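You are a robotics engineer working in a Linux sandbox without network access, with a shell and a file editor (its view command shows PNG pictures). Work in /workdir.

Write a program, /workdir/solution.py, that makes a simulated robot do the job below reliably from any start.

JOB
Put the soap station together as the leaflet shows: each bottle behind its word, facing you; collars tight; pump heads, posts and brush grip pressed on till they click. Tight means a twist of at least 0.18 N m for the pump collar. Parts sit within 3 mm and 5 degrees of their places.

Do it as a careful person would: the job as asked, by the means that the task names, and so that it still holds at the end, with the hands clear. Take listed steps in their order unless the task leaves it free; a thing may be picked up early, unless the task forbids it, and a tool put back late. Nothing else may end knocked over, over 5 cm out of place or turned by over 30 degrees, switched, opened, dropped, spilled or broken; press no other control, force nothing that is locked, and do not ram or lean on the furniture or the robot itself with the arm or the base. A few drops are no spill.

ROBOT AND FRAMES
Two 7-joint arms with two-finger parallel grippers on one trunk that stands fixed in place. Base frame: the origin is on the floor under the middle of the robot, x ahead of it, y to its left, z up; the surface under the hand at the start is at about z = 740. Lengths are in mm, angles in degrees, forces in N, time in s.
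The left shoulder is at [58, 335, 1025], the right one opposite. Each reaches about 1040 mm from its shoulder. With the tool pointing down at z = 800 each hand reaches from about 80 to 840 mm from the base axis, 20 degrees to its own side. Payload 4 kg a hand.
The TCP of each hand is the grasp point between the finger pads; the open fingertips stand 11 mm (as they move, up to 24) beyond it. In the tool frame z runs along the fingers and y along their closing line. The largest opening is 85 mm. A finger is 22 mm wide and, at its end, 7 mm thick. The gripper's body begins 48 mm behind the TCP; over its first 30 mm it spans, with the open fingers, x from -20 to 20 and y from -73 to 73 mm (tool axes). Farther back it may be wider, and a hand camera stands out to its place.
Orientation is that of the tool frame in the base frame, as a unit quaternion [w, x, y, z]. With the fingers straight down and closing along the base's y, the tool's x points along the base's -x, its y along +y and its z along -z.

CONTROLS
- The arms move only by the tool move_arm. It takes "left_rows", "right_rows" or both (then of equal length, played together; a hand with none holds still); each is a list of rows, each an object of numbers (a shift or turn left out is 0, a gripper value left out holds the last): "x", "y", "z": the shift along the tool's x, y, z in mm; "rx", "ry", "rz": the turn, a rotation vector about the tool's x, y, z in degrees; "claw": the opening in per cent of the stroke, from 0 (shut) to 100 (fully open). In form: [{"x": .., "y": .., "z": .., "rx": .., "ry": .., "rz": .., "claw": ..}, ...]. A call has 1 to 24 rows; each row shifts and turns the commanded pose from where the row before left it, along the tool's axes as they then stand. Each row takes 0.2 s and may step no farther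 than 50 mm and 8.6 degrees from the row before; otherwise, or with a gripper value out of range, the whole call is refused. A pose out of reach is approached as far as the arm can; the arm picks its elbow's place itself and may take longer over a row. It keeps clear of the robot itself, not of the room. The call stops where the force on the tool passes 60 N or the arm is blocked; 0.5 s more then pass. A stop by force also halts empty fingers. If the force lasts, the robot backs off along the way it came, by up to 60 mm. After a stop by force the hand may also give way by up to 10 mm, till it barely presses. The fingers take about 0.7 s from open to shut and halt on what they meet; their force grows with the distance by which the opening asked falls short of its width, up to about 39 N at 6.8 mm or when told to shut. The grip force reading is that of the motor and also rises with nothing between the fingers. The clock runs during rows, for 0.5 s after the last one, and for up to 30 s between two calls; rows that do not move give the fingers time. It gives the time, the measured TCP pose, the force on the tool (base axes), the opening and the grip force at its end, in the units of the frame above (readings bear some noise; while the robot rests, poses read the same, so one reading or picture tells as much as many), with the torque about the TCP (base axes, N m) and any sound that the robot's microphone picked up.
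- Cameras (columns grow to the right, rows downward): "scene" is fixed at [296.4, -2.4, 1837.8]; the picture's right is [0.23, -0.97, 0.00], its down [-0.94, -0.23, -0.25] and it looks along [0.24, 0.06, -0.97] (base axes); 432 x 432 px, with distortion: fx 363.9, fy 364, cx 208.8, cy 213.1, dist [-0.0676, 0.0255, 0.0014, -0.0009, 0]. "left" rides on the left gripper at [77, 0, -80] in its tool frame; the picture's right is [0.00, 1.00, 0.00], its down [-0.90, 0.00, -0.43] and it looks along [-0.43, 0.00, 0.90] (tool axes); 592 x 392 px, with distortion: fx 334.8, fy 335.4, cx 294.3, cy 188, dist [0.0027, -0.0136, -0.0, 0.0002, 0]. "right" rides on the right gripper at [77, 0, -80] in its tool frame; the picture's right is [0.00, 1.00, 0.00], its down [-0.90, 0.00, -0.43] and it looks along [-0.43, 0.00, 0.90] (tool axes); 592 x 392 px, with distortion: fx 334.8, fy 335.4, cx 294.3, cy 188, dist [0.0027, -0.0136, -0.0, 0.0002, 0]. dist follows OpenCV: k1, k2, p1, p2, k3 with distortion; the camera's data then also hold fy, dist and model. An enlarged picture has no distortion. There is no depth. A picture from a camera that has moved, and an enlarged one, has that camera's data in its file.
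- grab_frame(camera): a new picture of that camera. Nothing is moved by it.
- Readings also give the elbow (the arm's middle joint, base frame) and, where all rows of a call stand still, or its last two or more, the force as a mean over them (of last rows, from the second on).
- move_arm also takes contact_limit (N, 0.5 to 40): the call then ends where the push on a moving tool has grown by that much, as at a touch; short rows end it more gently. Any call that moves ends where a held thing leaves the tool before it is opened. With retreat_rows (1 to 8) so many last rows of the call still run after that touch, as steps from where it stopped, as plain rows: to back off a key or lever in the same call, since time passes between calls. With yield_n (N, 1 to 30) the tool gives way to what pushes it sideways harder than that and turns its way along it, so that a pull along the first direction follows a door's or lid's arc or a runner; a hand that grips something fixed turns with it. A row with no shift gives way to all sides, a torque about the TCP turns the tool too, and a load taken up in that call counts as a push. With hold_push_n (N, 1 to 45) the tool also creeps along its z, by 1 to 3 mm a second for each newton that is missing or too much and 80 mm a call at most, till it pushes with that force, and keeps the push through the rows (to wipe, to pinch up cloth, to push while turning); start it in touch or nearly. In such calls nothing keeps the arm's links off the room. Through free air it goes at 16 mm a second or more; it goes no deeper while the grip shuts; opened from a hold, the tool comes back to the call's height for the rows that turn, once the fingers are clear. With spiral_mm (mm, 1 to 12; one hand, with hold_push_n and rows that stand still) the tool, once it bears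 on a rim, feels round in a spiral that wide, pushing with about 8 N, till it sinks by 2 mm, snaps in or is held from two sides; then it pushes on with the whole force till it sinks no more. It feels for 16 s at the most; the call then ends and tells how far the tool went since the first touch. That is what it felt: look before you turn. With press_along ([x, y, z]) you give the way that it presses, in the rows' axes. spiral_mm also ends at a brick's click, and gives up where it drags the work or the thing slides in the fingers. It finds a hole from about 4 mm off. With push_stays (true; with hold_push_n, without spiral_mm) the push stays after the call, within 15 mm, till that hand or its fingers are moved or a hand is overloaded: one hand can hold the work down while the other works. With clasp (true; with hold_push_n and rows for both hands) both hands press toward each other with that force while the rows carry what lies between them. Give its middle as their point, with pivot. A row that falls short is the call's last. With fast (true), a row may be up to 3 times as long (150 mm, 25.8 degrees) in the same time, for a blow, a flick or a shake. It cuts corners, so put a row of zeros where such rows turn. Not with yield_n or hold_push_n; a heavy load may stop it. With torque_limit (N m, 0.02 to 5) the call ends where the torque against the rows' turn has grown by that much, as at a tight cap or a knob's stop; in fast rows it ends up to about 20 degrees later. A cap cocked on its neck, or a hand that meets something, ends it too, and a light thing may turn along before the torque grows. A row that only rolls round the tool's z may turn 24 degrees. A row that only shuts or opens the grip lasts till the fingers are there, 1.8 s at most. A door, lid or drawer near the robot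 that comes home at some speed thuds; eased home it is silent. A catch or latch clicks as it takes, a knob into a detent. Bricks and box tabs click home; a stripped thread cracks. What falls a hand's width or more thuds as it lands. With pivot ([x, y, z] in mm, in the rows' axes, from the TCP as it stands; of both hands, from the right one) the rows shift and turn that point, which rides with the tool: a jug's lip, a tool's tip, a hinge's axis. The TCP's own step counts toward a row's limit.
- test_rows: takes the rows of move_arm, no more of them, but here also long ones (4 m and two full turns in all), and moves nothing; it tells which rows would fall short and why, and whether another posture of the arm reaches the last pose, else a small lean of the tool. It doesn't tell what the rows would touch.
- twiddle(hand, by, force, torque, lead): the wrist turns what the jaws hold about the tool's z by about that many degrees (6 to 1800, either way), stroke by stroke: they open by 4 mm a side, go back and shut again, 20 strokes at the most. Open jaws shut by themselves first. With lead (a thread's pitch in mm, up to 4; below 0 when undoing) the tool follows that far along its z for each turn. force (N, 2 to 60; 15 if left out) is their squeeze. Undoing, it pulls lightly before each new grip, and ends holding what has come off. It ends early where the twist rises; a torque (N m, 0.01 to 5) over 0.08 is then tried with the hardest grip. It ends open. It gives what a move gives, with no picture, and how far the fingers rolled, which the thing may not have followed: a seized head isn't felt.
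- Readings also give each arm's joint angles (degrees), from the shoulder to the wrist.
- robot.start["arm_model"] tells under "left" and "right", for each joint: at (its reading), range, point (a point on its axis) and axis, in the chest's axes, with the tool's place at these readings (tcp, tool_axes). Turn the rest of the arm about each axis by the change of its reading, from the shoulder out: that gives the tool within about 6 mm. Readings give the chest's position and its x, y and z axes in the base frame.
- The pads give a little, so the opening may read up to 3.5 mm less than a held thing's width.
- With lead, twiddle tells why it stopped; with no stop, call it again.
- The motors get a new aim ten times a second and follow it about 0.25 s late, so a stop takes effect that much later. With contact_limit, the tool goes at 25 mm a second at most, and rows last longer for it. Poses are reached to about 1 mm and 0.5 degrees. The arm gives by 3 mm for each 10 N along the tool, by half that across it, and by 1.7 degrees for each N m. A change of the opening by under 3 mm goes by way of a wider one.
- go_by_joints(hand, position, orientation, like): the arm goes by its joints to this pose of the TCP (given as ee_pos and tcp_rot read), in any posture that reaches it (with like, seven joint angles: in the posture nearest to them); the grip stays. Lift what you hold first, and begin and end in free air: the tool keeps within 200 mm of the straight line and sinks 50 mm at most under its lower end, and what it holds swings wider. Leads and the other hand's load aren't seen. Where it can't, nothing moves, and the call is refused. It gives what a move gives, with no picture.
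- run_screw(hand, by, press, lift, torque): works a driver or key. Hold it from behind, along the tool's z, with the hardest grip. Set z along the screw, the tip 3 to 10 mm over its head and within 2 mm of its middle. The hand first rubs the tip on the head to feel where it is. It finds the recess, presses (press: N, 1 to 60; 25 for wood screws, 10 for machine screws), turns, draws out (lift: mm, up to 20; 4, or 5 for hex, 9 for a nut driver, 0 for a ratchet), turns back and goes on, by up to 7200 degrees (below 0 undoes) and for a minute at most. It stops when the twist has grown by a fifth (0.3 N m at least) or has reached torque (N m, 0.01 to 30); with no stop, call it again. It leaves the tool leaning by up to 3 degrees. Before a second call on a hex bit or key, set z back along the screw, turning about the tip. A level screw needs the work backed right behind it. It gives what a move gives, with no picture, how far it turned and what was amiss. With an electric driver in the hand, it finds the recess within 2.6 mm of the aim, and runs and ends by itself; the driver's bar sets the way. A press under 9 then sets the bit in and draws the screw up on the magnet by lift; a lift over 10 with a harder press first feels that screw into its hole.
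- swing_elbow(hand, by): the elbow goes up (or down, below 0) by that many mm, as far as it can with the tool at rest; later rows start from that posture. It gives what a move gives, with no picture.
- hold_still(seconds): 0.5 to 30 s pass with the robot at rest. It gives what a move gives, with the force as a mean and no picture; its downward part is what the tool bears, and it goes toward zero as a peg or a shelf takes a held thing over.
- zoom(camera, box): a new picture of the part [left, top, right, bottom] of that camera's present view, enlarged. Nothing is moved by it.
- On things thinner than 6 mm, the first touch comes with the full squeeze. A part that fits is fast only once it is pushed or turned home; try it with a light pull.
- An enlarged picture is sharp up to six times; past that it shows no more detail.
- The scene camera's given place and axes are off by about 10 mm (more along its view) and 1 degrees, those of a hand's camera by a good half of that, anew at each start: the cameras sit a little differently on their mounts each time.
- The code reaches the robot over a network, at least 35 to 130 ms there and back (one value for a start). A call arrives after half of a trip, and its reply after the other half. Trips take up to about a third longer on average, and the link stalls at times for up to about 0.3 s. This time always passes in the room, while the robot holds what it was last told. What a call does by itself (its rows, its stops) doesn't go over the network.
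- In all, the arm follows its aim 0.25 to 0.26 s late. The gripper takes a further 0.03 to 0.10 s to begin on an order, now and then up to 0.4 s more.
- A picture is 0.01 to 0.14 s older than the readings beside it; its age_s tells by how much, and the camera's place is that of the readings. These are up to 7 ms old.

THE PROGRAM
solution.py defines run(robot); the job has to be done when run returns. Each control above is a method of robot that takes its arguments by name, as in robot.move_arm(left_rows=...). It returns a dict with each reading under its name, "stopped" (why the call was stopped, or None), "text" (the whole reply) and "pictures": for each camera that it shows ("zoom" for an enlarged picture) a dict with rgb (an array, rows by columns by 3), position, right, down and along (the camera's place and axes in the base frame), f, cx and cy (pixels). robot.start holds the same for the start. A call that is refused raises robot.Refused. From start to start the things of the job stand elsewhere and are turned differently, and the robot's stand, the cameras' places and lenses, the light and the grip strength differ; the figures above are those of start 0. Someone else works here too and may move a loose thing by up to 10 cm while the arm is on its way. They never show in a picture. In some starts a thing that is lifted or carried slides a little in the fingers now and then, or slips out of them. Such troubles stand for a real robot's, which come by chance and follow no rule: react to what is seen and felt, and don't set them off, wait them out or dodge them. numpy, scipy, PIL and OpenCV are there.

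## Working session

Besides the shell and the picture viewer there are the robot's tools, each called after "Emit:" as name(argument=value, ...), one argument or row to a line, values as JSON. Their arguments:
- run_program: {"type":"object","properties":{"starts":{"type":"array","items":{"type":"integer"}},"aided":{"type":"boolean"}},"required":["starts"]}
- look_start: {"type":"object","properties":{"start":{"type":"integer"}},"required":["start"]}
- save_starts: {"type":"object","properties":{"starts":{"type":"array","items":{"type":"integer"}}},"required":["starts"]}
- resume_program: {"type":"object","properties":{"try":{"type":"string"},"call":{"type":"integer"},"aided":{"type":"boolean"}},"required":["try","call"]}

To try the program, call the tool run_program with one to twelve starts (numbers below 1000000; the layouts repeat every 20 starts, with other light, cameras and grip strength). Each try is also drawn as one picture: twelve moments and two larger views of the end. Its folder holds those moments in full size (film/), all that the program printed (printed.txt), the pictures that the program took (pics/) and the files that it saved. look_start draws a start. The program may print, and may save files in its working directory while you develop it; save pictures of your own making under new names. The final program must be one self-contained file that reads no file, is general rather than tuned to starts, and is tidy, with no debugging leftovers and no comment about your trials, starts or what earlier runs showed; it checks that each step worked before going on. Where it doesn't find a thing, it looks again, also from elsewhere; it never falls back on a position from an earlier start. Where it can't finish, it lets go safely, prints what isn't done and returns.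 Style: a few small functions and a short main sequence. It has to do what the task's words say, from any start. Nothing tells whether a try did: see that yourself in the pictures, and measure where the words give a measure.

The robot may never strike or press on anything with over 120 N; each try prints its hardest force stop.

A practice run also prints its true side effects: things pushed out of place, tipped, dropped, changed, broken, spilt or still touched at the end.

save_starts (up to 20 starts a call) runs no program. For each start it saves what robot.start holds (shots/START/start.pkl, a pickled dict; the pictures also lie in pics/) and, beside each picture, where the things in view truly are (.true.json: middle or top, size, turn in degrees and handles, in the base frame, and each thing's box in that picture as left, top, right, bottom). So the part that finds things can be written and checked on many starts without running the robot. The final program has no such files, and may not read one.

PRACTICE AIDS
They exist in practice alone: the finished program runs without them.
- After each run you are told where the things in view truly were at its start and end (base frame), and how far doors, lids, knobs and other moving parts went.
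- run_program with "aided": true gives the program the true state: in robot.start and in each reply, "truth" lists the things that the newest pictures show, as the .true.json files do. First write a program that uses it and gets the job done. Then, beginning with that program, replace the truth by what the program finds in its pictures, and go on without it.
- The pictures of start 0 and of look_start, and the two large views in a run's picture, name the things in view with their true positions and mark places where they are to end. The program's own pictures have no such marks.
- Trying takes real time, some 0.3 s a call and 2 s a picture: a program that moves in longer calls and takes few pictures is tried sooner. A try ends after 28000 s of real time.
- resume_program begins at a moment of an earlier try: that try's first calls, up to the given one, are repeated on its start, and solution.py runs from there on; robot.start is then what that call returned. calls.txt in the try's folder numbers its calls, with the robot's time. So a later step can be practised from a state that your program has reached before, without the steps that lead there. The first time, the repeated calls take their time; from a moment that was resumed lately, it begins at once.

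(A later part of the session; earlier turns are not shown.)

```bash
cd /workdir && sed -n 1,520p solution.py
```

```text
"""Put the soap station together with two arms and their hand cameras.

Every thing is a small solid model. The models are matched to the pictures to find the things,
and the same models give the clearance for choosing grasps. Lengths are mm, angles degrees.
"""
import functools
import itertools

import cv2
import numpy as np
from numpy.linalg import inv, norm
from scipy.spatial.transform import Rotation

TABLE = 740.0


class Unfinished(Exception):
    """A step can't be done."""


# ---------------------------------------------------------------- poses

def pose(at=(0, 0, 0), yaw=0.0, pitch=0.0):
    cy, sy, cp, sp = (f(np.radians(a)) for a in (yaw, pitch) for f in (np.cos, np.sin))
    return np.array([[cy * cp, -sy, cy * sp, at[0]], [sy * cp, cy, sy * sp, at[1]],
                     [-sp, 0, cp, at[2]], [0, 0, 0, 1]])


def nudge(step):
    """The pose of a shift and a rotation vector, six numbers."""
    T = pose(step[:3])
    T[:3, :3] = Rotation.from_rotvec(step[3:], degrees=True).as_matrix()
    return T


def step_of(T):
    return np.r_[T[:3, 3], Rotation.from_matrix(T[:3, :3]).as_rotvec(degrees=True)]


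def apply(T, points):
    return np.asarray(points, float) @ T[:3, :3].T + T[:3, 3]


def raised(T, height):
    return pose((0, 0, height)) @ T


def yaw_of(T):
    return np.degrees(np.arctan2(-T[0, 1], T[1, 1]))


def lean_of(T):
    """The angle between the pose's z axis and the upward vertical."""
    return np.degrees(np.arccos(T[2, 2].clip(-1, 1)))


def wrap(angle):
    return (angle + 180) % 360 - 180


# ---------------------------------------------------------------- shapes

def box(x0, x1, y0, y1, z0, z1, corner=0.0, fillet=0.0):
    return (x0 + x1) / 2, (y0 + y1) / 2, (x1 - x0) / 2, (y1 - y0) / 2, z0, z1, corner, fillet, 1


def disc(radius, z0, z1, x=0.0, y=0.0, fillet=0.0):
    return x, y, radius, radius, z0, z1, radius, fillet, 1


def cut(solid):
    """The solid as a hollow, open at the top."""
    return *solid[:-1], -1


def bore(solid):
    """The solid as a hollow, open at the foot."""
    return *solid[:-1], -2


def outline(x, y, a, b, corner, spacing):
    """Points round a rounded rectangle, with their outward normals."""
    points, normals = [], []
    for quarter, (along, across) in enumerate([(b, a), (a, b)] * 2):
        count = int(np.ceil(2 * (along - corner) / spacing))
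        side = np.c_[np.full(count, across), (along - corner) * ((2 * np.arange(count) + 1) / count - 1)]
        arc = max(5, int(1.6 * corner / spacing)) if corner > 2 else 1
        angles = (np.arange(arc) + 0.5) * np.pi / 2 / arc
        fan = np.c_[np.cos(angles), np.sin(angles)]
        turn = pose(yaw=90 * quarter)[:2, :2].T
        points.append(np.r_[side, [across - corner, along - corner] + corner * fan] @ turn + (x, y))
        normals.append(np.r_[np.tile([1, 0], (count, 1)), fan] @ turn)
    return np.concatenate(points), np.concatenate(normals)


def hoops(solid):
    """Rings of points round the solid, from its foot to its top."""
    ring = outline(*solid[:4], solid[6], 14)[0]
    heights = np.linspace(solid[4], solid[5], int((solid[5] - solid[4]) / 20) + 2)
    return np.array([np.c_[ring, np.full(len(ring), z)] for z in heights])


def rounded(a, b, radius):
    """Signed distance from a rounded corner, given those from its two faces."""
    a, b = a + radius, b + radius
    return np.hypot(np.maximum(a, 0), np.maximum(b, 0)) + np.minimum(np.maximum(a, b), 0) - radius


class Shape:
    """Upright rounded boxes, added and cut in their order. The origin is the middle of the foot."""

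    def __init__(self, *solids):
        self.solids = np.array(solids, float)
        self.spacing = 2 + self.solids[:, 2:4].max() / 50
        self.outlines = [outline(*s[:4], s[6], self.spacing) for s in self.solids]
        self.hoops = [hoops(solid) for solid in self.solids if solid[8] > 0]
        self.skin = np.concatenate([stack.reshape(-1, 3) for stack in self.hoops])
        self.radius = norm(self.skin[:, :2], axis=1).max()
        self.height = self.skin[:, 2].max()
        self.middle = (self.skin.min(0) + self.skin.max(0)) / 2
        self.span = norm(self.skin - self.middle, axis=1).max()

    def distance(self, points):
        """Signed distance of the points from the surface."""
        x, y, a, b, z0, z1, corner, fillet, sign = self.solids.T[:, :, None]
        flat = rounded(abs(points[:, 0] - x) - a, abs(points[:, 1] - y) - b, corner)
        below, above = z0 - points[:, 2] - 1e3 * (sign == -2), points[:, 2] - z1 - 1e3 * (sign == -1)
        whole = rounded(flat, np.maximum(below, above), fillet)
        total = np.inf
        for each, added in zip(whole, sign[:, 0] > 0):
            total = np.minimum(total, each) if added else np.maximum(total, -each)
        return total

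    def edges(self, eye):
        """Rims and contours as they may show from eye: points and their directions."""
        points, directions = [], []
        for solid, (ring, normal) in zip(self.solids, self.outlines):
            z0, z1, _, fillet = solid[4:8]
            facing = ((eye[:2] - ring) * normal).sum(1)
            for z, up in ((z1, 1), (z0, -1)):
                slope = np.arctan(-up * facing / (eye[2] - z))
                keep = slope > -0.1 if fillet > 1.5 else np.ones(len(ring), bool)
                slope = np.where(slope > 0, slope, np.pi / 4 * (fillet <= 1.5))
                rim = np.c_[ring - fillet * (1 - np.cos(slope))[:, None] * normal,
                            z - up * fillet * (1 - np.sin(slope))]
                points.append(rim[keep])
                directions.append(np.c_[-normal[:, 1], normal[:, 0], 0 * slope][keep])
            heights = np.arange(z0 + fillet + 2, z1 - fillet - 1, self.spacing)
            for spot in self.contour(solid, eye):
                points.append(np.c_[np.tile(spot, (len(heights), 1)), heights])
                directions.append(np.tile([0, 0, 1], (len(heights), 1)))
        return np.concatenate(points), np.concatenate(directions)

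    @staticmethod
    def contour(solid, eye):
        """The two spots of a solid's outline that rays from eye just touch."""
        middle, corner = solid[:2], solid[6]
        hubs = middle + (solid[2:4] - corner) * [[1, 1], [1, -1], [-1, -1], [-1, 1]]
        rays = (hubs - eye[:2]) @ [1, 1j]
        if (abs(eye[:2] - middle) < solid[2:4] + 1).all():
            return []
        spots = []
        for side in (1, -1):
            touch = rays * np.exp(1j * side * np.arcsin(corner / abs(rays)))
            k = np.argmax(side * np.angle(touch / rays.mean()))
            out = 1j * side * touch[k] / abs(touch[k])
            spots.append(hubs[k] + corner * np.array([out.real, out.imag]))
        return spots


def fingertip(opening):
    """How far the fingertips stand beyond the TCP."""
    return 24 - 57 * (1 - np.cos(np.arcsin(opening / 114 - 0.087)))


def fingers(opening):
    """Both fingers with their links, as solids in the tool frame."""
    tip, half = fingertip(opening), opening / 2
    parts = [(11, half, half + 8, tip - 38, tip), (11, half + 5, half + 15, tip - 38, tip - 12),
             (13, half + 3, half + 21, tip - 46, tip - 36), (14, half + 3, half + 32, tip - 60, tip - 44),
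             (19, 18 + half / 4, 42 + half * 0.75, tip - 70, tip - 58),
             (19, 18 + half / 4, 53 + half / 2, -75, tip - 70)]
    return [box(-x, x, *sorted((side * y0, side * y1)), z0, z1) for x, y0, y1, z0, z1 in parts for side in (1, -1)]


@functools.lru_cache(None)
def hand(opening):
    """The whole hand with camera and wrist, in the tool frame."""
    return Shape(*fingers(opening), box(-20, 20, -25, 25, -78, -48), box(-30, 30, -70, 70, -100, -75),
                 disc(45, -330, -90), box(52, 102, -23, 23, -110, -68))


# ---------------------------------------------------------------- the parts

class Kind(Shape):
    """A shape with all that is known about it.

    colours      its colours from the top down
    grips        places to hold it; spare_grips are more of them, for when it has fallen
    period       the turn after which it looks the same, or 0 if it is round
    holder       the height of its foot in its holder
    rests        the ways (lean, spin) to put it on the table, the best first; propped are other ways it may lie
    entry        how far above its seat it first meets its place
    click        it has to be pressed till it clicks
    worded       one face bears a word
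    """

    def __init__(self, *solids, colours, grips, spare_grips=(), period=0, holder=0, rests=((0, 0),), propped=(),
                 entry=0, click=False, worded=False):
        super().__init__(*solids)
        self.colours, self.period, self.holder = colours.split(), period, holder
        self.grips, self.spare_grips = grips, spare_grips
        self.rests, self.propped, self.entry, self.click, self.worded = rests, propped, entry, click, worded

    def resting(self, lean=0, spin=0, level=0):
        """Its pose on a level above the table, spun about its axis and then tipped over by lean."""
        T = pose(pitch=lean) @ pose((0, 0, -self.height / 2), spin)
        return raised(T, TABLE + level - apply(T, self.skin)[:, 2].min())


def places(width, heights, yaws=range(0, 360, 20), at=(0, 0), roll=0):
    """Places to hold a thing: the width there, and the pose that the fingertips reach, closing along its y."""
    return [(width, nudge((*at, height, roll, 0, 0)) @ pose(yaw=yaw)) for height in heights for yaw in yaws]


def bottle(colour):
    return Kind(box(-26, 26, -26, 26, 0, 94, corner=4, fillet=4), disc(12.5, 94, 110), cut(disc(9.5, 90, 110)),
                colours=colour, period=90, entry=22, worded=True,
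                grips=places(52, [66], ALONG + ACROSS), spare_grips=places(52, [35, 5], ALONG + ACROSS),
                rests=[STANDING, LYING], propped=[(90, 20), (90, -20)])


ALONG, ACROSS = (0, 180), (90, 270)
STANDING, LYING, UPSIDE_DOWN = (0, 0), (90, 0), (180, 0)

BASE = Kind(box(-152, 152, -65, 65, 0, 34), cut(box(-147.5, 20.2, -60.2, 34.2, 12, 34)),
            cut(box(24.8, 79.3, -40.2, 14.2, 12, 34)), cut(box(91, 145.5, -40.2, 14.2, 12, 34)),
            disc(29.3, 12, 21, -105.2, -13), cut(disc(26, 12, 21, -105.2, -13)),
            disc(4, 34, 48, -138.1, 52), disc(4, 34, 48, 1.9, 52),
            colours="grey", period=360, grips=places(5, [14], ACROSS, (22.5, -4)))
GRATE = Kind(box(-34, 34, -45, 45, 0, 6),
             *(cut(box(-28, 28, y - 2.8, y + 2.8, 0, 6)) for y in np.arange(-2.5, 3) * 13.7),
             box(-12, 12, -6, 6, 6, 28),
             colours="teal", period=180, entry=22, grips=places(24, [9], ACROSS))
DIVIDER = Kind(box(-3, 3, -46, 46, 0, 62),
               colours="teal", period=180, holder=12, entry=22, grips=places(6, [30], ACROSS),
               spare_grips=places(62, [31], ALONG, (0, 13), 90) + places(62, [31], ALONG, (0, -13), -90),
               rests=[(90, 90), LYING])
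BRUSH = Kind(disc(24.5, 0, 18, fillet=1), disc(25, 18, 34, fillet=2), disc(5, 34, 43.5, fillet=1),
             colours="brown cream", entry=9, grips=places(50, [15]), rests=[STANDING, LYING, (153, 0)])
GRIP = Kind(disc(13, 0, 12), disc(18, 12, 32, fillet=5.7),
            colours="brown", entry=11, click=True, grips=places(36, [4]), rests=[STANDING, LYING, UPSIDE_DOWN])
WHITE, TEAL = bottle("white"), bottle("teal")
INSERT = Kind(disc(2.7, 0, 62), disc(8, 62, 86), disc(12.5, 86, 88), disc(7, 88, 102), disc(4.5, 102, 120),
              colours="steel", holder=10, entry=86, grips=places(14, [91]),
              spare_grips=places(16, [58]) + places(5.4, [35]), rests=[(83.4, 0)], propped=[(68, 0), (102, 0)])
COLLAR = Kind(disc(16.5, 0, 18, fillet=1), bore(disc(14, 0, 14.5)), cut(disc(7.7, 14.5, 18)),
              colours="steel", entry=42, grips=places(34, [2.5]), rests=[STANDING, LYING, UPSIDE_DOWN])
HEAD = Kind(disc(12.5, 0, 19, fillet=2), bore(disc(5, 0, 12)),
            box(-3, 3, -37.5, -11, 11, 17, corner=3, fillet=3), disc(3, 7, 13, y=-38.5, fillet=3),
            colours="black", period=360, entry=12, click=True,
            grips=places(25, [2.5], [*range(70, 111, 10), *range(250, 291, 10)]),
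            spare_grips=places(53, [2.5], (15, 165, 195, 345), (0, -14.5)) + places(19, [9.5], ALONG, (0, 13), 90),
            rests=[STANDING, (29, 15), (29, 165), (90, 15), (90, 165), (90, -70), UPSIDE_DOWN])
POST = Kind(disc(7.5, 0, 105), disc(4, 105, 118),
            colours="steel", holder=12, entry=13, click=True, grips=places(15, [75]),
            spare_grips=places(15, [45, 10]), rests=[LYING], propped=[(72, 0), (105, 0)])
RAIL = Kind(box(-83, 83, -9, 9, 0, 12, corner=2, fillet=1), cut(disc(4.5, 0, 12, -70)), cut(disc(4.5, 0, 12, 70)),
            colours="teal", period=180, entry=13, grips=places(18, [2.5], ALONG))

FOOTPRINT, TURNING_CIRCLE = Shape(BASE.solids[0]), Shape(disc(166, 0, 34))
HOLDER = Shape(box(-68, 68, -40, 40, 0, 8), box(-58, 58, -28, 28, 8, 96))
BOARD = Shape(box(-54, 117, -50, 50, 0, 12), box(-40, 40, -14, 14, 12, 26), box(74, 99, -46, 46, 12, 26))
LEAFLET = Shape(box(-2, 60, -215, 215, 0, 300))

# The leaflet's steps in their order: name, kind, and its seat in the frame of the base.
STEPS = [("sponge grate", GRATE, (-16.15, -13, 12)), ("sponge divider", DIVIDER, (-60, -13, 12)),
         ("brush head", BRUSH, (-105.2, -13, 12)), ("brush grip", GRIP, (-105.2, -13, 46)),
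         ("HANDS bottle", WHITE, (52.1, -13, 12)), ("DISHES bottle", TEAL, (118.2, -13, 12)),
         ("DISHES insert", INSERT, (118.2, -13, 36)), ("HANDS insert", INSERT, (52.1, -13, 36)),
         ("DISHES collar", COLLAR, (118.2, -13, 114)), ("HANDS collar", COLLAR, (52.1, -13, 114)),
         ("DISHES pump head", HEAD, (118.2, -13, 144)), ("HANDS pump head", HEAD, (52.1, -13, 144)),
         ("left post", POST, (-138.1, 52, 34)), ("right post", POST, (1.9, 52, 34)),
         ("cloth rail", RAIL, (-68.1, 52, 139))]


class Thing:
    def __init__(self, kind, T):
        self.kind, self.T = kind, T

    @property
    def skin(self):
        return apply(self.T, self.kind.skin)

    @property
    def upright(self):
        return lean_of(self.T) < 30

    def distance(self, points):
        return self.kind.distance(apply(inv(self.T), points))

    def gap(self, others, most=30.0):
        """The room between this thing and the nearest of the others."""
        skin = self.skin
        for other in nearby(skin, others, most):
            most = min(most, other.distance(skin).min(), self.distance(other.skin).min())
        return most


def nearby(points, things, within):
    low, high = points.min(0, initial=1e4), points.max(0, initial=-1e4)
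    for thing in things:
        middle = apply(thing.T, thing.kind.middle)
        if norm(middle - middle.clip(low, high)) < thing.kind.span + within:
            yield thing


def clearance(points, things, most=30.0):
    """Distance of each point from the nearest of the things."""
    distances = [thing.distance(points) for thing in nearby(points, things, most)]
    return np.min([np.full(len(points), most), *distances], axis=0)


class Terrain:
    """A map of how high a point has to be to pass safely over the things, and over the floor between them."""

    def __init__(self, things, floor):
        heights = np.full((600, 600), floor + 18, np.float32)
        rings = [ring for thing in things for stack in thing.kind.hoops for ring in apply(thing.T, stack)]
        for ring in sorted(rings, key=lambda ring: ring[:, 2].max()):
            cv2.fillConvexPoly(heights, cv2.convexHull(self.cells(ring)), max(floor + 18, ring[:, 2].max() + 24))
        self.heights = cv2.dilate(heights, cv2.getStructuringElement(cv2.MORPH_ELLIPSE, (7, 7))).T
        self.crowding = cv2.blur(np.float32(self.heights > floor + 19), (25, 25))

    @staticmethod
    def cells(points):
        return np.int32(points[:, :2] / 4 + 300.5)

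    def skim(self, poses, body, slope):
        """A cost that grows with length, height and crowding, and the poses as low as the body safely passes."""
        bodies, centres = [apply(T, body) for T in poses], np.array(poses)[:, :3, 3]
        lifts = np.array([(self.heights[tuple(self.cells(points).T)] - points[:, 2]).max() for points in bodies])
        lifts[[0, -1]] = lifts[[0, -1]].clip(0)
        along = np.r_[0, np.cumsum(norm(np.diff(centres[:, :2], axis=0), axis=1))]
        lifts = (centres[:, 2] + lifts - slope * (abs(along[:, None] - along) - 20).clip(0)).max(1) - centres[:, 2]
        falls = lifts + [points[:, 2].min() - TABLE for points in bodies]
        risks = 30 + falls + 120 * self.crowding[tuple(self.cells(centres).T)]
        return risks[1:] @ np.diff(along), [raised(T, lift) for T, lift in zip(poses, lifts)]


# ---------------------------------------------------------------- seeing

# Ranges of log(R/G), log(G/B) and log(G), each counted from the table's own colour.
COLOURS = {"table": ((-0.07, 0.07), (-0.07, 0.07), (-0.35, 0.3)),
           "teal": ((-9, -0.55), (-0.45, -0.15), (-2, 1)),
           "grey": ((-0.38, -0.22), (-0.36, -0.22), (-1.2, 0.05)),
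           "white": ((-0.3, -0.15), (-0.32, -0.15), (0.2, 2)),
           "steel": ((-0.3, -0.14), (-0.33, -0.16), (-0.15, 2)),
           "cream": ((-0.27, -0.14), (-0.19, -0.06), (0.25, 2)),
           "black": ((-0.33, -0.15), (-0.35, -0.15), (-9, -0.4)),
           "brown": ((-0.08, 0.3), (-0.18, 0.03), (-1.6, -0.35))}


def camera_pose(picture):
    T = pose(picture["position"])
    T[:3, :3] = Rotation.from_matrix(np.c_[picture["right"], picture["down"], picture["along"]]).as_matrix()
    return T


class View:
    """A hand camera's picture without distortion. The fingers are masked out."""

    def __init__(self, picture, arm):
        self.arm, self.tool, self.told = arm, arm.T, camera_pose(picture)
        fx, fy, distortion = picture["f"], picture.get("fy", picture["f"]), np.array(picture.get("dist", [0.0] * 5))
        self.K = np.array([[fx, 0, picture["cx"]], [0, fy, picture["cy"]], [0, 0, 1]])
        maps = cv2.initUndistortRectifyMap(self.K, distortion, None, self.K, picture["rgb"].shape[1::-1], cv2.CV_32FC1)
        rgb = cv2.remap(picture["rgb"].astype(np.float32), *maps, cv2.INTER_CUBIC, borderMode=cv2.BORDER_REPLICATE)
        self.image = np.log(cv2.GaussianBlur(rgb, (0, 0), 0.7).clip(0) + 20)
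        self.free = self.beside(Thing(Shape(*fingers(arm.opening)), arm.T), 4)
        self.free[[0, 1, -2, -1]] = self.free[:, [0, 1, -2, -1]] = 0
        red, green, blue = np.log(cv2.GaussianBlur(rgb, (0, 0), 1).clip(0) + 4).transpose(2, 0, 1)
        wooden = (abs(red - green - 0.24) < 0.14) & (abs(green - blue - 0.3) < 0.14) & (green > 4.2)
        self.tones = [tone - np.median(tone[wooden] if wooden.any() else tone)
                      for tone in (red - green, green - blue, green)]

    @property
    def T(self):
        return self.told @ self.arm.camera_error

    def project(self, points):
        q = apply(inv(self.T), points) @ self.K.T
        return q[..., :2] / q[..., 2:].clip(1)

    @staticmethod
    def read(image, pixels):
        return cv2.remap(image, np.float32(pixels), None, cv2.INTER_LINEAR)

    def colour(self, *names):
        """How well each pixel matches one of the colours, from 0 to 1."""
        outside = [[np.maximum(low - tone, tone - high) / margin
                    for tone, (low, high), margin in zip(self.tones, COLOURS[name], (0.08, 0.08, 0.2))]
                   for name in names]
        return (1 - np.max(outside, axis=1).min(0)).clip(0, 1)

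    def beside(self, thing, margin):
        """A mask of the pixels that lie farther than margin from the thing."""
        mask = np.ones(self.image.shape[:2], np.float32)
        for stack in thing.kind.hoops:
            corners = self.project(apply(thing.T, stack.reshape(-1, 3))).clip(-9000, 9000)
            cv2.fillConvexPoly(mask, cv2.convexHull(corners.round().astype(np.int32)), 0)
        return cv2.erode(mask, np.ones((2 * margin + 1,) * 2))

    def level_edges(self):
        """How clear an edge is at each pixel, as a vector at twice its angle on a level plane."""
        image = cv2.GaussianBlur(self.image, (0, 0), 350 / (self.T[2, 3] - TABLE))
        across, down = (cv2.Sobel(image, -1, *order, scale=1 / 8) for order in ((1, 0), (0, 1)))
        rows, columns = np.indices(image.shape[:2], np.float32)[..., None]
        plane = np.complex64(self.K @ self.T[:2, :3].T @ (1, 1j))
        doubled = ((across * (plane[0] - columns * plane[2]) + down * (plane[1] - rows * plane[2])) ** 2).sum(2)
        strength = (across ** 2 + down ** 2).sum(2)
        return doubled / (abs(doubled) + 1e-6) * strength / (strength + 0.001)

    def shows(self, points, things):
        """Which points lie in the picture with neither a finger nor one of the things before them."""
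        seen = self.read(self.free, self.project(points)[None])[0] > 0.99
        seen[seen] = unhidden(points[seen], self.T[:3, 3], things)
        return seen

    def snap(self, T, points, directions, reach):
        """Seek an edge across the model's at each point; give the points with one, its pixel and its normal."""
        pixels = self.project(apply(T, points))
        along = self.project(apply(T, points + 0.2 * directions)) - pixels
        normal = along[:, ::-1] * (1, -1) / norm(along, axis=1, keepdims=True).clip(1e-9)
        offsets = np.arange(-reach - 1, reach + 1.1, 0.5)
        track = pixels[:, None] + offsets[:, None] * normal[:, None]
        tangent = normal[:, None, ::-1] * (1, -1)
        strip = sum(self.read(self.image, track + side * tangent) for side in (-1.5, 0, 1.5)) / 3
        slope = norm(strip[:, 2:] - strip[:, :-2], axis=2) * (self.read(self.free, track)[:, 1:-1] > 0.99)
        before, peak, after = slope[:, :-2], slope[:, 1:-1], slope[:, 2:]
        is_edge = (peak > np.maximum(before, after)) & (peak > 0.025)
        merit = is_edge * np.sqrt(peak) * np.exp(-(offsets[2:-2] / reach) ** 2)
        best = np.arange(len(points)), merit.argmax(1)
        bend = (before + after - 2 * peak)[best].clip(None, -1e-6)
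        shift = offsets[2:-2][best[1]] + 0.25 * (before - after)[best] / bend
        found = merit[best] > 0
        return points[found], (pixels + shift[:, None] * normal)[found], normal[found]


def unhidden(points, eye, things):
    """March from each point to the eye and tell which ways pass through nothing."""
    rays = (eye - points) / norm(eye - points, axis=1, keepdims=True)
    gone, free = np.full(len(points), 1.0), np.ones(len(points), bool)
    for _ in range(24):
        going = np.flatnonzero(free & (gone < 220))
        if not len(going):
            break
        gap = clearance(points[going] + gone[going, None] * rays[going], things)
        free[going] = gap > -0.25
        gone[going] += np.maximum(gap, 1 + gone[going] / 8)
    return free


def visible_edges(thing, view, others):
    """The thing's edges that the view can show, in the thing's own frame."""
    points, directions = thing.kind.edges(apply(inv(thing.T), view.T[:3, 3]))
    seen = view.shows(apply(thing.T, points), [thing, *others])
    seen &= apply(thing.T, points)[:, 2] > TABLE - 3
    return points[seen], directions[seen]


FLAT, STILL = (20, 20, 0, 0, 0, 10), (1, 1, 0, 0, 0, 1)


def robust_solve(misses, x, scale):
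    """Gauss-Newton steps that keep both the misses and x small; far misses count little."""
    for _ in range(4):
        now = misses(x)
        slopes = np.array([misses(x + step) - now for step in 1e-4 * np.eye(len(x))]) / 1e-4
        weighted = slopes / (1 + (now / scale) ** 2)
        x = x - np.linalg.solve(weighted @ slopes.T + 4 * np.eye(len(x)), weighted @ now + 4 * x)
    return x


def fit(thing, views, others=(), reach=8, freedom=FLAT, frame=None, calibrate=False):
    """Move the thing till its edges lie on those in the views; return the share that do, or nan if it is hidden.

    freedom: how far it may have shifted and turned along the axes of frame (the room's, at the thing, if left out).
    With calibrate, the error of the camera's mount is found along with it.
    """
    start, error = thing.T, views[0].arm.camera_error
    frame = pose(start[:3, 3]) if frame is None else frame
    spread = np.r_[freedom, (10, 10, 10, 1, 1, 1) if calibrate else ()]

    def misses(x):
        thing.T = frame @ nudge(x[:6] * spread[:6]) @ inv(frame) @ start
        if calibrate:
            views[0].arm.camera_error = error @ nudge(x[6:] * spread[6:])
        return np.concatenate([((view.project(apply(thing.T, points)) - pixels) * normal).sum(1)
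                               for view, points, pixels, normal in matches])

    x = np.zeros(len(spread))
    for turn, width in enumerate(np.geomspace(reach, 2, 4 if reach < 12 else 6)):
        if turn % 2 == 0:
            edges = [(view, *visible_edges(thing, view, others)) for view in views]
            if sum(len(points) for _, points, _ in edges) < 20:
                return np.nan
        matches = [(view, *view.snap(thing.T, points, directions, width))
                   for view, points, directions in edges if len(points)]
        if sum(len(match[1]) for match in matches) < 12:
            return 0.0
        x = robust_solve(misses, x, width / 4)
        share = (abs(misses(x)) < 1).sum() / sum(len(points) for _, points, _ in edges)
    return share


class Mosaic:
    """Views laid over each other on level planes, where only what lies at that height agrees."""

    CELL = 2.0
```

```bash
cd /workdir && sed -n 520,1010p solution.py
```

```text
    CELL = 2.0

    def __init__(self, views, low, high):
        self.views, self.low = views, complex(*low)
        self.size = tuple(int(n) for n in (np.array(high) - low) / self.CELL)
        self.masks = [view.free for view in views]
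        self.edges = [view.level_edges() for view in views]

    def explain(self, thing):
        """Leave the thing's pixels out from now on."""
        self.masks = [mask * view.beside(thing, 2) for mask, view in zip(self.masks, self.views)]

    def layers(self, heights, colours):
        """At each height: the share of views that show one of the colours, and their mean edge."""
        stacks = [np.dstack([np.ones_like(mask), view.colour(*colours), edges.real, edges.imag]) * mask[..., None]
                  for view, mask, edges in zip(self.views, self.masks, self.edges)]
        for z in heights:
            plane = np.array([[self.CELL, 0, self.low.real], [0, self.CELL, self.low.imag], [0, 0, z], [0, 0, 1]])
            total = sum(cv2.warpPerspective(stack, view.K @ inv(view.T)[:3] @ plane, self.size,
                                            flags=cv2.INTER_LINEAR | cv2.WARP_INVERSE_MAP)
                        for view, stack in zip(self.views, stacks))
            total /= total[..., :1] + 0.3
            yield total[..., 1].copy(), total[..., 2] + 1j * total[..., 3]

    def offsets(self, shifts):
        """Shifts, given as x + iy, as steps through a flattened layer."""
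        return (np.round(shifts.imag / self.CELL) * self.size[0] + np.round(shifts.real / self.CELL)).astype(np.int32)

    def spots(self, cells):
        return self.low + self.CELL * (cells % self.size[0] + 1j * (cells // self.size[0]))

    def search(self, kind, rest, area=True):
        """Scores and poses, best first, for a thing that stands or lies as rest does but for its place and yaw."""
        rims, inward, heights = top_rims(Thing(kind, rest))
        levels, counts = np.unique(heights, return_counts=True)
        layers = list(self.layers(levels, kind.colours if lean_of(rest) > 30 else kind.colours[:1]))
        width, least = (45, 0.6) if kind.radius > 100 else (9, 0.12)
        likely = (cv2.blur(layers[counts.argmax()][0], (width, width)) > least) & area
        cells = np.flatnonzero(likely).astype(np.int32)
        yaws = np.arange(0, 360 if lean_of(rest) > 30 else kind.period or 1, max(2, 200 / kind.span))
        scores = np.zeros((len(yaws), len(cells)))
        for score, turn in zip(scores, np.exp(1j * np.radians(yaws))):
            coloured = edged = 0
            for z, (share, edges) in zip(levels, layers):
                rim, normal = rims[heights == z] * turn, inward[heights == z] * turn
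                coloured += share.take(self.offsets(rim + 2.5 * normal)[:, None] + cells, mode="clip").sum(0)
                on_rim = edges.take(self.offsets(rim)[:, None] + cells, mode="clip")
                edged += (np.complex64(normal.conj() ** 2) @ on_rim).real
            score[:] = coloured * edged / len(rims) ** 2
        best, spots, found = scores.max(0), self.spots(cells), []
        while len(found) < 8 and best.max(initial=0) > 0.05:
            k = best.argmax()
            found.append((best[k], pose((spots[k].real, spots[k].imag, 0), yaws[scores[:, k].argmax()]) @ rest))
            best[abs(spots - spots[k]) < 20] = 0
        return found

    def table(self):
        """The share of views that show bare table, and a mask of the table with all that stands in its midst."""
        share = next(self.layers([TABLE], ["table"]))[0]
        bare = cv2.morphologyEx(np.uint8(share > 0.35), cv2.MORPH_OPEN, np.ones((5, 5)))
        return share, cv2.morphologyEx(np.pad(bare, 50), cv2.MORPH_CLOSE, np.ones((91, 91)))[50:-50, 50:-50] > 0


def top_rims(thing):
    """Up to 80 points of the outlines seen from above and their inward normals, as x + iy, and their heights."""
    eye = thing.T[:3, 3] + (0, 0, 3000)
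    points, directions = thing.kind.edges(apply(inv(thing.T), eye))
    points, directions = apply(thing.T, points), directions @ thing.T[:3, :3].T
    keep = unhidden(points, eye, [thing]) & (abs(directions[:, 2]) < 0.5) & (thing.distance(points + (0, 0, 8)) > 0.7)
    keep = np.random.default_rng(0).permutation(np.flatnonzero(keep))[:80]
    points, normals = points[keep], np.cross((0, 0, 1), directions[keep])
    under = points - (0, 0, 1)
    normals *= np.sign(thing.distance(under - normals) - thing.distance(under + normals))[:, None]
    return points[:, :2] @ (1, 1j), normals[:, :2] @ (1, 1j), 2 * np.round(points[:, 2] / 2)


def lettering(bottle, views, others):
    """How the band with the word stands out on the bottle's front, in the best view of it; nan if none shows it."""
    strips = [[(x, -26, z) for x in range(-19, 20, 2)] for z in (46, 48, 50, 58, 60, 62, 70, 72, 74)]
    points, best, mark = apply(bottle.T, strips), 250, np.nan
    for view in views:
        pixels = view.project(points)
        area = cv2.contourArea(np.float32(pixels[[0, 0, -1, -1], [0, -1, -1, 0]]))
        if area > best and view.shows(points.reshape(-1, 3), [bottle, *others]).all():
            below, band, above = view.read(view.image, pixels)[..., 0].reshape(3, 3, -1).mean(1)
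            best, mark = area, abs(np.median(band - (below + above) / 2))
    return mark


def spout_marks(head, view, turns):
    """For each turn of the pump head: how clearly a dark bar between lighter flanks shows where its spout would be."""
    strips = [[(x, y, 14) for y in range(-35, -16, 2)] for x in (-5.5, -4, -2, 0, 2, 4, 5.5)]
    pixels = view.project(np.concatenate([apply(head.T @ pose(yaw=turn), strips) for turn in turns], axis=1))
    light, free = view.read(view.image, pixels)[..., 1], view.read(view.free, pixels)[2:5].min(0)
    contrast = np.minimum(light[:2].mean(0), light[5:].mean(0)) - light[2:5].mean(0)
    return (free * contrast.clip(0)).reshape(len(turns), -1).mean(1)


# ---------------------------------------------------------------- moving

def poses_between(start, goal, turn, pace, swing):
    """Poses from start to goal, turning by turn about the vertical and easing in and out."""
    shift = goal[:3, 3] - start[:3, 3]
    lean = step_of(inv(start) @ pose(yaw=-turn) @ goal)[3:]
    count = int(max(norm(shift) / pace, (abs(turn) + norm(lean)) / swing) + 2)
    speed = np.minimum(np.minimum(np.arange(count) + 1, count - np.arange(count)), 2)
    poses = []
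    for share in np.cumsum(speed) / speed.sum():
        poses.append(pose(yaw=share * turn) @ start @ nudge(np.r_[0, 0, 0, share * lean]))
        poses[-1][:3, 3] = start[:3, 3] + share * shift
    return poses


def bent(poses, bend):
    """The poses of a straight way on a curve whose middle lies off that way by bend, in parts of its length."""
    gone = norm(np.array(poses)[:, :2, 3] - poses[0][:2, 3], axis=1)
    return [pose((*4 * way * (1 - way / max(gone[-1], 1)) * np.array(bend), 0)) @ T for way, T in zip(gone, poses)]


def thinned(poses, pace):
    """As few of the poses as keep each step within pace and 8 degrees."""
    kept = poses[:1]
    for T, following in zip(poses[1:], poses[2:]):
        step = step_of(inv(kept[-1]) @ following)
        if norm(step[:3]) > pace or norm(step[3:]) > 8:
            kept.append(T)
    return kept + poses[-1:]


def rows_through(poses):
    steps = [step_of(inv(start) @ end).tolist() for start, end in zip(poses, poses[1:])]
    return [dict(zip(("x", "y", "z", "rx", "ry", "rz"), step)) for step in steps]


class Arm:
    """One arm with its hand and camera.

    T is the measured pose of the TCP and aim the commanded one. load is the thing in the fingers, width its width
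    there, held its pose in the tool frame, sight a view that shows it held so, and origin the pose it was taken in.
    """

    def __init__(self, robot, side):
        self.robot, self.side, self.sign = robot, side, 1 if side == "left" else -1
        self.shoulder = np.add(robot.start["chest position"], robot.start["arm_model"][side]["point"][1])
        self.camera_error, self.bias, self.mounts, self.mount = np.eye(4), np.zeros(3), [], None
        self.load, self.width, self.held, self.sight, self.origin, self.clicks = None, 0, np.eye(4), None, None, 0
        self.note(robot.start)

    def note(self, reply):
        w, x, y, z = reply[self.side + "_tcp_rot"]
        self.T = self.aim = pose(reply[self.side + "_ee_pos"] + self.bias)
        self.T[:3, :3] = Rotation.from_quat([x, y, z, w]).as_matrix()
        self.clicks += "snap" in reply.get("text", "")
        self.opening, self.joints = reply[self.side + "_grip_width"], reply[self.side + "_joint angles"]
        if self.load:
            self.load.T = self.T @ self.held
        return reply

    def bearing(self, at):
        return np.degrees(np.arctan2(at[1] - self.shoulder[1], at[0] - self.shoulder[0]))

    def wind(self, T):
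        """The tool's yaw counted from the way the arm points; the last joint stands at about 160 less this."""
        return (self.sign * (yaw_of(T) - self.bearing(T[:3, 3])) + 20) % 360 - 20

    def downward(self, at, wind):
        return pose(at, self.bearing(at) + self.sign * wind, 180)

    def strain(self, T):
        """How near the pose is to the ends of the arm's reach and of its last joint."""
        reach, wind = norm(apply(T, (0, 0, -310)) - self.shoulder), self.wind(T)
        if not (280 < reach < 725 and 10 <= wind <= 300):
            return np.inf
        return ((reach - 500) / 225) ** 6 + ((wind - 155) / 145) ** 6

    def vantage(self, target, wind, distance):
        """A pose from which the camera shows the target, leaning no more than the arm's reach asks for."""
        upright = self.downward(target, wind) @ pose((0.34 * distance - 77, 0, 80 - 0.94 * distance))
        hub = pose(target, self.bearing(target))
        poses = {lean: hub @ pose(pitch=lean) @ inv(hub) @ upright for lean in range(-40, 21, 4)}
        return poses[min(poses, key=lambda lean: min(self.strain(poses[lean]), 9) + (lean / 30) ** 2)]

    def path(self, start, goal, pace=45, swing=8.0):
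        """Poses from start to goal on which the load goes straight, turning the way that the last joint allows."""
        wind = self.wind(start)
        if start is self.aim:
            wind += 360 * round((160 - self.joints[6] - wind) / 360)
        turn = self.sign * (self.wind(goal) - wind) + self.bearing(goal[:3, 3]) - self.bearing(start[:3, 3])
        if abs(wrap(turn)) < 10 and norm(goal[:2, 3] - start[:2, 3]) < 30:
            turn = wrap(turn)
        hub = pose(self.held[:3, 3] * (self.load is not None and self.load.kind is BASE))
        return [T @ inv(hub) for T in poses_between(start @ hub, goal @ hub, turn, pace, swing)]

    def can_follow(self, waypoints):
        poses = [self.aim]
        for start, goal in zip([self.aim, *waypoints], waypoints):
            poses += self.path(start, goal, 1e4, 100)[:-1] * int(norm(goal[:2, 3] - start[:2, 3]) > 1) + [goal]
        reply = self.robot.test_rows(**{self.side + "_rows": rows_through(poses)[:24]})
        return self.side + " hand would fall short" not in reply["text"]

    def play(self, rows, **options):
        for first in range(0, len(rows), 24):
            reply = self.note(self.robot.move_arm(**{self.side + "_rows": rows[first:first + 24]}, **options))
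            if reply["stopped"] or "out of reach" in reply["text"]:
                return reply, False
        return reply, True

    def move(self, goal, pace=45, opening=None, **options):
        """Go straight to the goal. The reply tells if something stopped the hand."""
        poses = self.path(self.aim, goal, pace, min(8, pace / 4))
        return self.follow(poses, opening, 0.5 if pace <= 15 else 0.1, **options)

    def follow(self, poses, opening=None, trust=0.1, **options):
        """Go through the poses. trust is the share of the miss at the end that is taken to last."""
        rows, goal = rows_through([self.aim, *poses]), poses[-1]
        if opening is not None:
            rows[0]["claw"] = min(100.0, opening / 0.85)
        reply, arrived = self.play(rows, **options)
        if arrived:
            self.aim = goal @ nudge(step_of(inv(goal) @ self.T).clip(-2, 2) * trust)
        return reply

    def settle(self, goal):
        """Go to a goal close by as exactly as the arm can; tell if it is in reach."""
        for _ in range(4):
            self.move(goal, 15)
            if norm(self.T[:2, 3] - goal[:2, 3]) < 0.8:
                break
        return norm(self.T[:3, 3] - goal[:3, 3]) < 5

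    def grip(self, opening):
        aim = self.aim
        self.play([{"claw": min(100.0, opening / 0.85)}])
        self.aim = aim

    def unwind(self, goal):
        """Go to the goal by the joints, into the posture with the elbow up and out."""
        like = [-self.sign * self.bearing(goal[:3, 3]) - 30, 25, -45, 90, 20, 75, 160 - self.wind(goal)]
        x, y, z, w = Rotation.from_matrix(goal[:3, :3]).as_quat().tolist()
        self.note(self.robot.go_by_joints(hand=self.side, position=goal[:3, 3].tolist(), orientation=[w, x, y, z],
                                          like=[float(angle) for angle in like]))

    def look(self):
        """A new view. The camera's place, which is told more exactly than the TCP's, corrects the latter."""
        picture = self.robot.grab_frame(camera=self.side)["pictures"][self.side]
        if self.mount is None:
            self.mounts.append(inv(self.T) @ camera_pose(picture))
        else:
            shift = (camera_pose(picture) @ inv(self.mount))[:3, 3] - self.T[:3, 3]
            self.bias, self.T, self.aim = self.bias + shift, pose(shift) @ self.T, pose(shift) @ self.aim
            if self.load:
                self.load.T = self.T @ self.held
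        return View(picture, self)


# ---------------------------------------------------------------- what is where

BOUNDS = (160, -720), (940, 720)
LOOSE = [TEAL, WHITE, GRATE, RAIL, BRUSH, GRIP, COLLAR, COLLAR, HEAD, HEAD, DIVIDER, INSERT, INSERT, POST, POST]


class Bench:
    """The two arms and all that is known to stand on the table.

    spots are points well within the table's edges, and dead_ends the poses from which a part had to be put down anew.
    """

    def __init__(self, robot):
        self.arms = [Arm(robot, "left"), Arm(robot, "right")]
        self.base, self.loose, self.mounted, self.fixed, self.spots = None, [], [], [], []
        self.active, self.missing, self.dead_ends = None, set(), []

    def things(self, *but):
        return [thing for thing in [self.base, *self.loose, *self.mounted, *self.fixed] if thing and thing not in but]

    def shift(self, thing, T):
        """Note a thing's new pose; what is mounted on the base goes with it."""
        for part in self.mounted * (thing is self.base):
            part.T = T @ inv(thing.T) @ part.T
        thing.T = T

    def top(self, *but):
        """The height at which a hand or its load passes over all but the leaflet."""
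        tops = [thing.skin[:, 2].max() for thing in self.things(*but) if thing.kind is not LEAFLET]
        return max([TABLE + 130, *tops]) + 18

    def use(self, arm):
        """Make room for the arm by parking the other one, and undo a posture with the elbow turned over or sunk."""
        if self.active not in (None, arm):
            self.park(self.active)
        self.active = arm
        if not -5 < arm.joints[1] < 85:
            self.park(arm)
            arm.unwind(arm.T)

    def park(self, arm):
        self.travel(arm, arm.downward((390, arm.sign * 570, 1050), np.clip(arm.wind(arm.T), 60, 250)))

    def route(self, arm, goal):
        """Poses from above the hand to above the goal. A load stays low, and goes round things rather than over."""
        body = np.concatenate([hand(40).skin, *([apply(arm.held, arm.load.kind.skin)] if arm.load else [])])
        if self.missing or not arm.load:
            terrain = Terrain(self.things(arm.load), self.top(arm.load) - 18)
            return terrain.skim([arm.aim, *arm.path(arm.aim, goal)], body, 0.2)[1]
        terrain, straight = Terrain(self.things(arm.load), TABLE), [arm.aim, *arm.path(arm.aim, goal, 5, 2.5)]
        routes = [terrain.skim(straight, body, 1.8)]
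        for bend in itertools.product(np.linspace(-0.6, 0.6, 7), repeat=2):
            cost, poses = terrain.skim(bent(straight, bend), body, 1.8)
            if all(arm.strain(T) < 1 and self.within(T) for T in poses[len(poses) // 4:-len(poses) // 4]):
                routes.append((cost, poses))
        return thinned(min(routes, key=lambda route: route[0])[1], 30)

    def within(self, T):
        """Tell if the pose lies over the part of the table on which the things stand."""
        return all(span.min() < at < span.max() for span, at in zip((self.spots.real, self.spots.imag), T[:2, 3]))

    def travel(self, arm, goal, opening=None):
        """Go up, across and down to the goal. An arm that can't rise in its present posture takes another."""
        up, *across = self.route(arm, goal)
        pace = 30 if arm.load else 45
        go(arm, arm.path(arm.aim, up, pace), opening)
        if up[2, 3] - arm.T[2, 3] > 15:
            arm.unwind(up)
        go(arm, poses_between(arm.aim, across[0], 0, 45, 8) + across[1:], opening)
        go(arm, arm.path(arm.aim, goal, pace), opening)

    def views_of(self, arm, target, winds, distance=430):
        self.use(arm)
        views = []
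        for wind in winds:
            self.travel(arm, arm.vantage(target, wind, distance), opening=85)
            views.append(arm.look())
        return views


class Lost(Exception):
    """A thing is not where it was thought to be."""

    def __init__(self, thing):
        self.thing = thing


def check_hold(arm):
    if arm.load and arm.opening < arm.width * 0.7 - 1:
        thing, arm.load = arm.load, None
        raise Lost(thing)


def go(arm, poses, opening):
    """Follow the poses through free air, and see that nothing is met or lost on the way."""
    if abs(step_of(inv(arm.aim) @ poses[-1])).max() > 1:
        stopped = arm.follow(poses, opening)["stopped"]
        check_hold(arm)
        if stopped:
            raise Unfinished("the arm was stopped on its way: " + stopped)


def find_base(views):
    found = Mosaic(views, *BOUNDS).search(BASE, BASE.resting())
    return Thing(BASE, found[0][1]) if found and found[0][0] > 0.12 else None


def calibrate(arm, views):
    """Find how the arm's camera sits on its mount, from the base as it shows from all sides."""
    arm.mount = nudge(step_of(np.mean(arm.mounts, axis=0)))
    base = find_base(views)
    shares = [fit(base, views, reach=reach, calibrate=True) for reach in (24, 12, 4)] if base else [0]
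    if not shares[-1] > 0.6:
        raise Unfinished("I can't make out the base")


def take_stock(bench, views):
    """Find the base, the parts, their holders and the leaflet in the views; tell if all were found."""
    mosaic = Mosaic(views, *BOUNDS)
    bare, area = mosaic.table()
    things = []
    for kind in [BASE, *LOOSE]:
        found = mosaic.search(kind, kind.resting(level=kind.holder), area)
        if not found or found[0][0] < 0.15:
            return False
        things.append(Thing(kind, found[0][1]))
        mosaic.explain(things[-1])
    bench.base, *bench.loose = things
    bench.fixed = [holder(HOLDER, INSERT, things), holder(BOARD, POST, things), leaflet(mosaic, bare, bench.base)]
    bench.spots = free_spots(mosaic, bare, things)
    shares = [fit(thing, views, bench.things(thing), reach=5) for thing in things]
    return all(share > 0.4 for share in shares)


def holder(shape, kind, things):
    """The holder under the two things of a kind. Its x axis points toward the divider."""
    divider, *pair = (thing.T[:2, 3] @ (1, 1j) for thing in things if thing.kind in (DIVIDER, kind))
    near, far = sorted(pair, key=lambda at: abs(at - divider))
    return Thing(shape, pose(((near + far).real / 2, (near + far).imag / 2, TABLE), np.angle(near - far, deg=True)))


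def leaflet(mosaic, bare, base):
    """The leaflet leans back from the line behind the base beyond which no table shows."""
    spots = mosaic.spots(np.arange(bare.size))
    cells = np.flatnonzero(abs(spots - base.T[:2, 3] @ (1, 1j) - 210) < 140)
    line, yaws = 1j * np.arange(-230, 231, 10), np.arange(-16, 17, 2)
    scores = []
    for turn in np.exp(1j * np.radians(yaws)):
        before, behind = (bare.take(mosaic.offsets((line + side) * turn)[:, None] + cells, mode="clip")
                          for side in (-3, 3))
        scores.append(np.where(abs(line) < 215, 1, -1) @ (before - behind))
    yaw, cell = np.unravel_index(np.argmax(scores), np.shape(scores))
    return Thing(LEAFLET, pose((spots[cells[cell]].real, spots[cells[cell]].imag, TABLE), yaws[yaw], 25))


def free_spots(mosaic, bare, things):
    """Spots of bare table that lie among the things, and so well within its edges."""
    among = np.zeros(bare.shape, np.uint8)
    corners = (np.concatenate([thing.skin[:, :2] for thing in things]) - BOUNDS[0]) / mosaic.CELL
    cv2.fillConvexPoly(among, cv2.convexHull(corners.astype(np.int32)), 1)
    spots = mosaic.spots(np.flatnonzero(cv2.erode(among * (bare > 0.3), np.ones((15, 15)))))
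    return spots[(spots.real % 10 == 0) & (spots.imag % 10 == 0)]


def read_word(bench, bottle, views):
    """Turn the bottle's frame so that its front is the face with the word."""
    faces = [Thing(bottle.kind, bottle.T @ pose(yaw=yaw)) for yaw in (0, 90, 180, 270)]
    arm = min(bench.arms, key=lambda arm: norm(arm.shoulder - bottle.T[:3, 3]))
    winds = [arm.wind(face.T @ pose(yaw=90)) for face in faces]
    for _ in range(5):
        marks = np.array([lettering(face, views, bench.things(bottle)) for face in faces])
        if (marks > 0.08).sum() == 1 or not winds:
            break
        wind = winds.pop(np.argmin(abs(np.array(winds) - arm.wind(arm.T))))
        views = views + bench.views_of(arm, apply(bottle.T, (0, 0, 60)), [np.clip(wind, 25, 285)], 260)
    bottle.T = faces[np.nan_to_num(marks, nan=0.05).argmax()].T


def survey(bench):
    """Look at the base and at each half of the table from all sides, and again if something is missing."""
    views = []
    for arm in bench.arms:
        arm.unwind(arm.vantage((560, arm.sign * 260, TABLE), 30, 430))
        views.append(arm.look())
    bench.park(bench.arms[1])
    for wind in (30, 155, 280):
        views += bench.views_of(bench.arms[0], (590, 0, TABLE), [wind], 450)
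        base = find_base(views)
        if base:
            break
    else:
        raise Unfinished("I don't see the base")
    for arm in bench.arms:
        views += bench.views_of(arm, apply(pose(base.T[:3, 3]), (-50, arm.sign * 320, 0)), (30, 115, 200, 280))
        views += bench.views_of(arm, base.T[:3, 3], (280, 200, 115, 30), 350)
        calibrate(arm, [view for view in views if view.arm is arm])
    for shift in ((-170, 170), (80, 250), (-100, 450), None):
        if take_stock(bench, views):
            break
        if not shift:
            raise Unfinished("I don't see all the parts")
        for arm in bench.arms:
            views += bench.views_of(arm, apply(pose(base.T[:3, 3]), (shift[0], arm.sign * shift[1], 0)), (70, 240), 380)
    for thing in bench.loose:
        if thing.kind.worded:
            read_word(bench, thing, views)


def unexplained(bench, thing, views, within):
    """A mosaic round the thing's last place, without the leaflet and the other parts that still show in theirs."""
    mosaic = Mosaic(views, thing.T[:2, 3] - within, thing.T[:2, 3] + within)
    parts = [part for part in bench.loose + bench.mounted * (thing is not bench.base) if part is not thing]
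    for part in parts:
        in_place = fit(Thing(part.kind, part.T), views, bench.things(thing, part), 3, STILL) > 0.35
        may_bear_it = part.kind is GRATE and thing.kind.colours != GRATE.colours
        if in_place and not may_bear_it:
            mosaic.explain(part)
    mosaic.explain(next(other for other in bench.fixed if other.kind is LEAFLET))
    return mosaic


def sightings(bench, thing, views, within):
    """The poses near its last place in which the views show the thing, standing or fallen, each with its merit."""
    kind, others = thing.kind, bench.things(thing, *bench.mounted * (thing is bench.base))
    mosaic = unexplained(bench, thing, views, within)
    rests = {(*rest, level) for rest in (STANDING, *kind.rests, *kind.propped) for level in (0, 12, 34)}
    found = [way for rest in rests | {(*STANDING, kind.holder)} for way in mosaic.search(kind, kind.resting(*rest))[:2]
             if thing is bench.base or bench.base.distance(apply(way[1], kind.skin)).min() > -5]
    for score, T in [(0.6, thing.T), *sorted(found, key=lambda way: -way[0])[:8]]:
        level, propped, tip = Thing(kind, T), Thing(kind, T), 10 * (lean_of(T) > 30)
        for seen, freedom, doubt in ((level, FLAT, 0), (propped, (20, 20, 10, tip, tip, 10), 0.06)):
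            share = fit(seen, views, others, 8, freedom)
            if share > 0.5:
                yield share + score / 2 - doubt, seen.T
```

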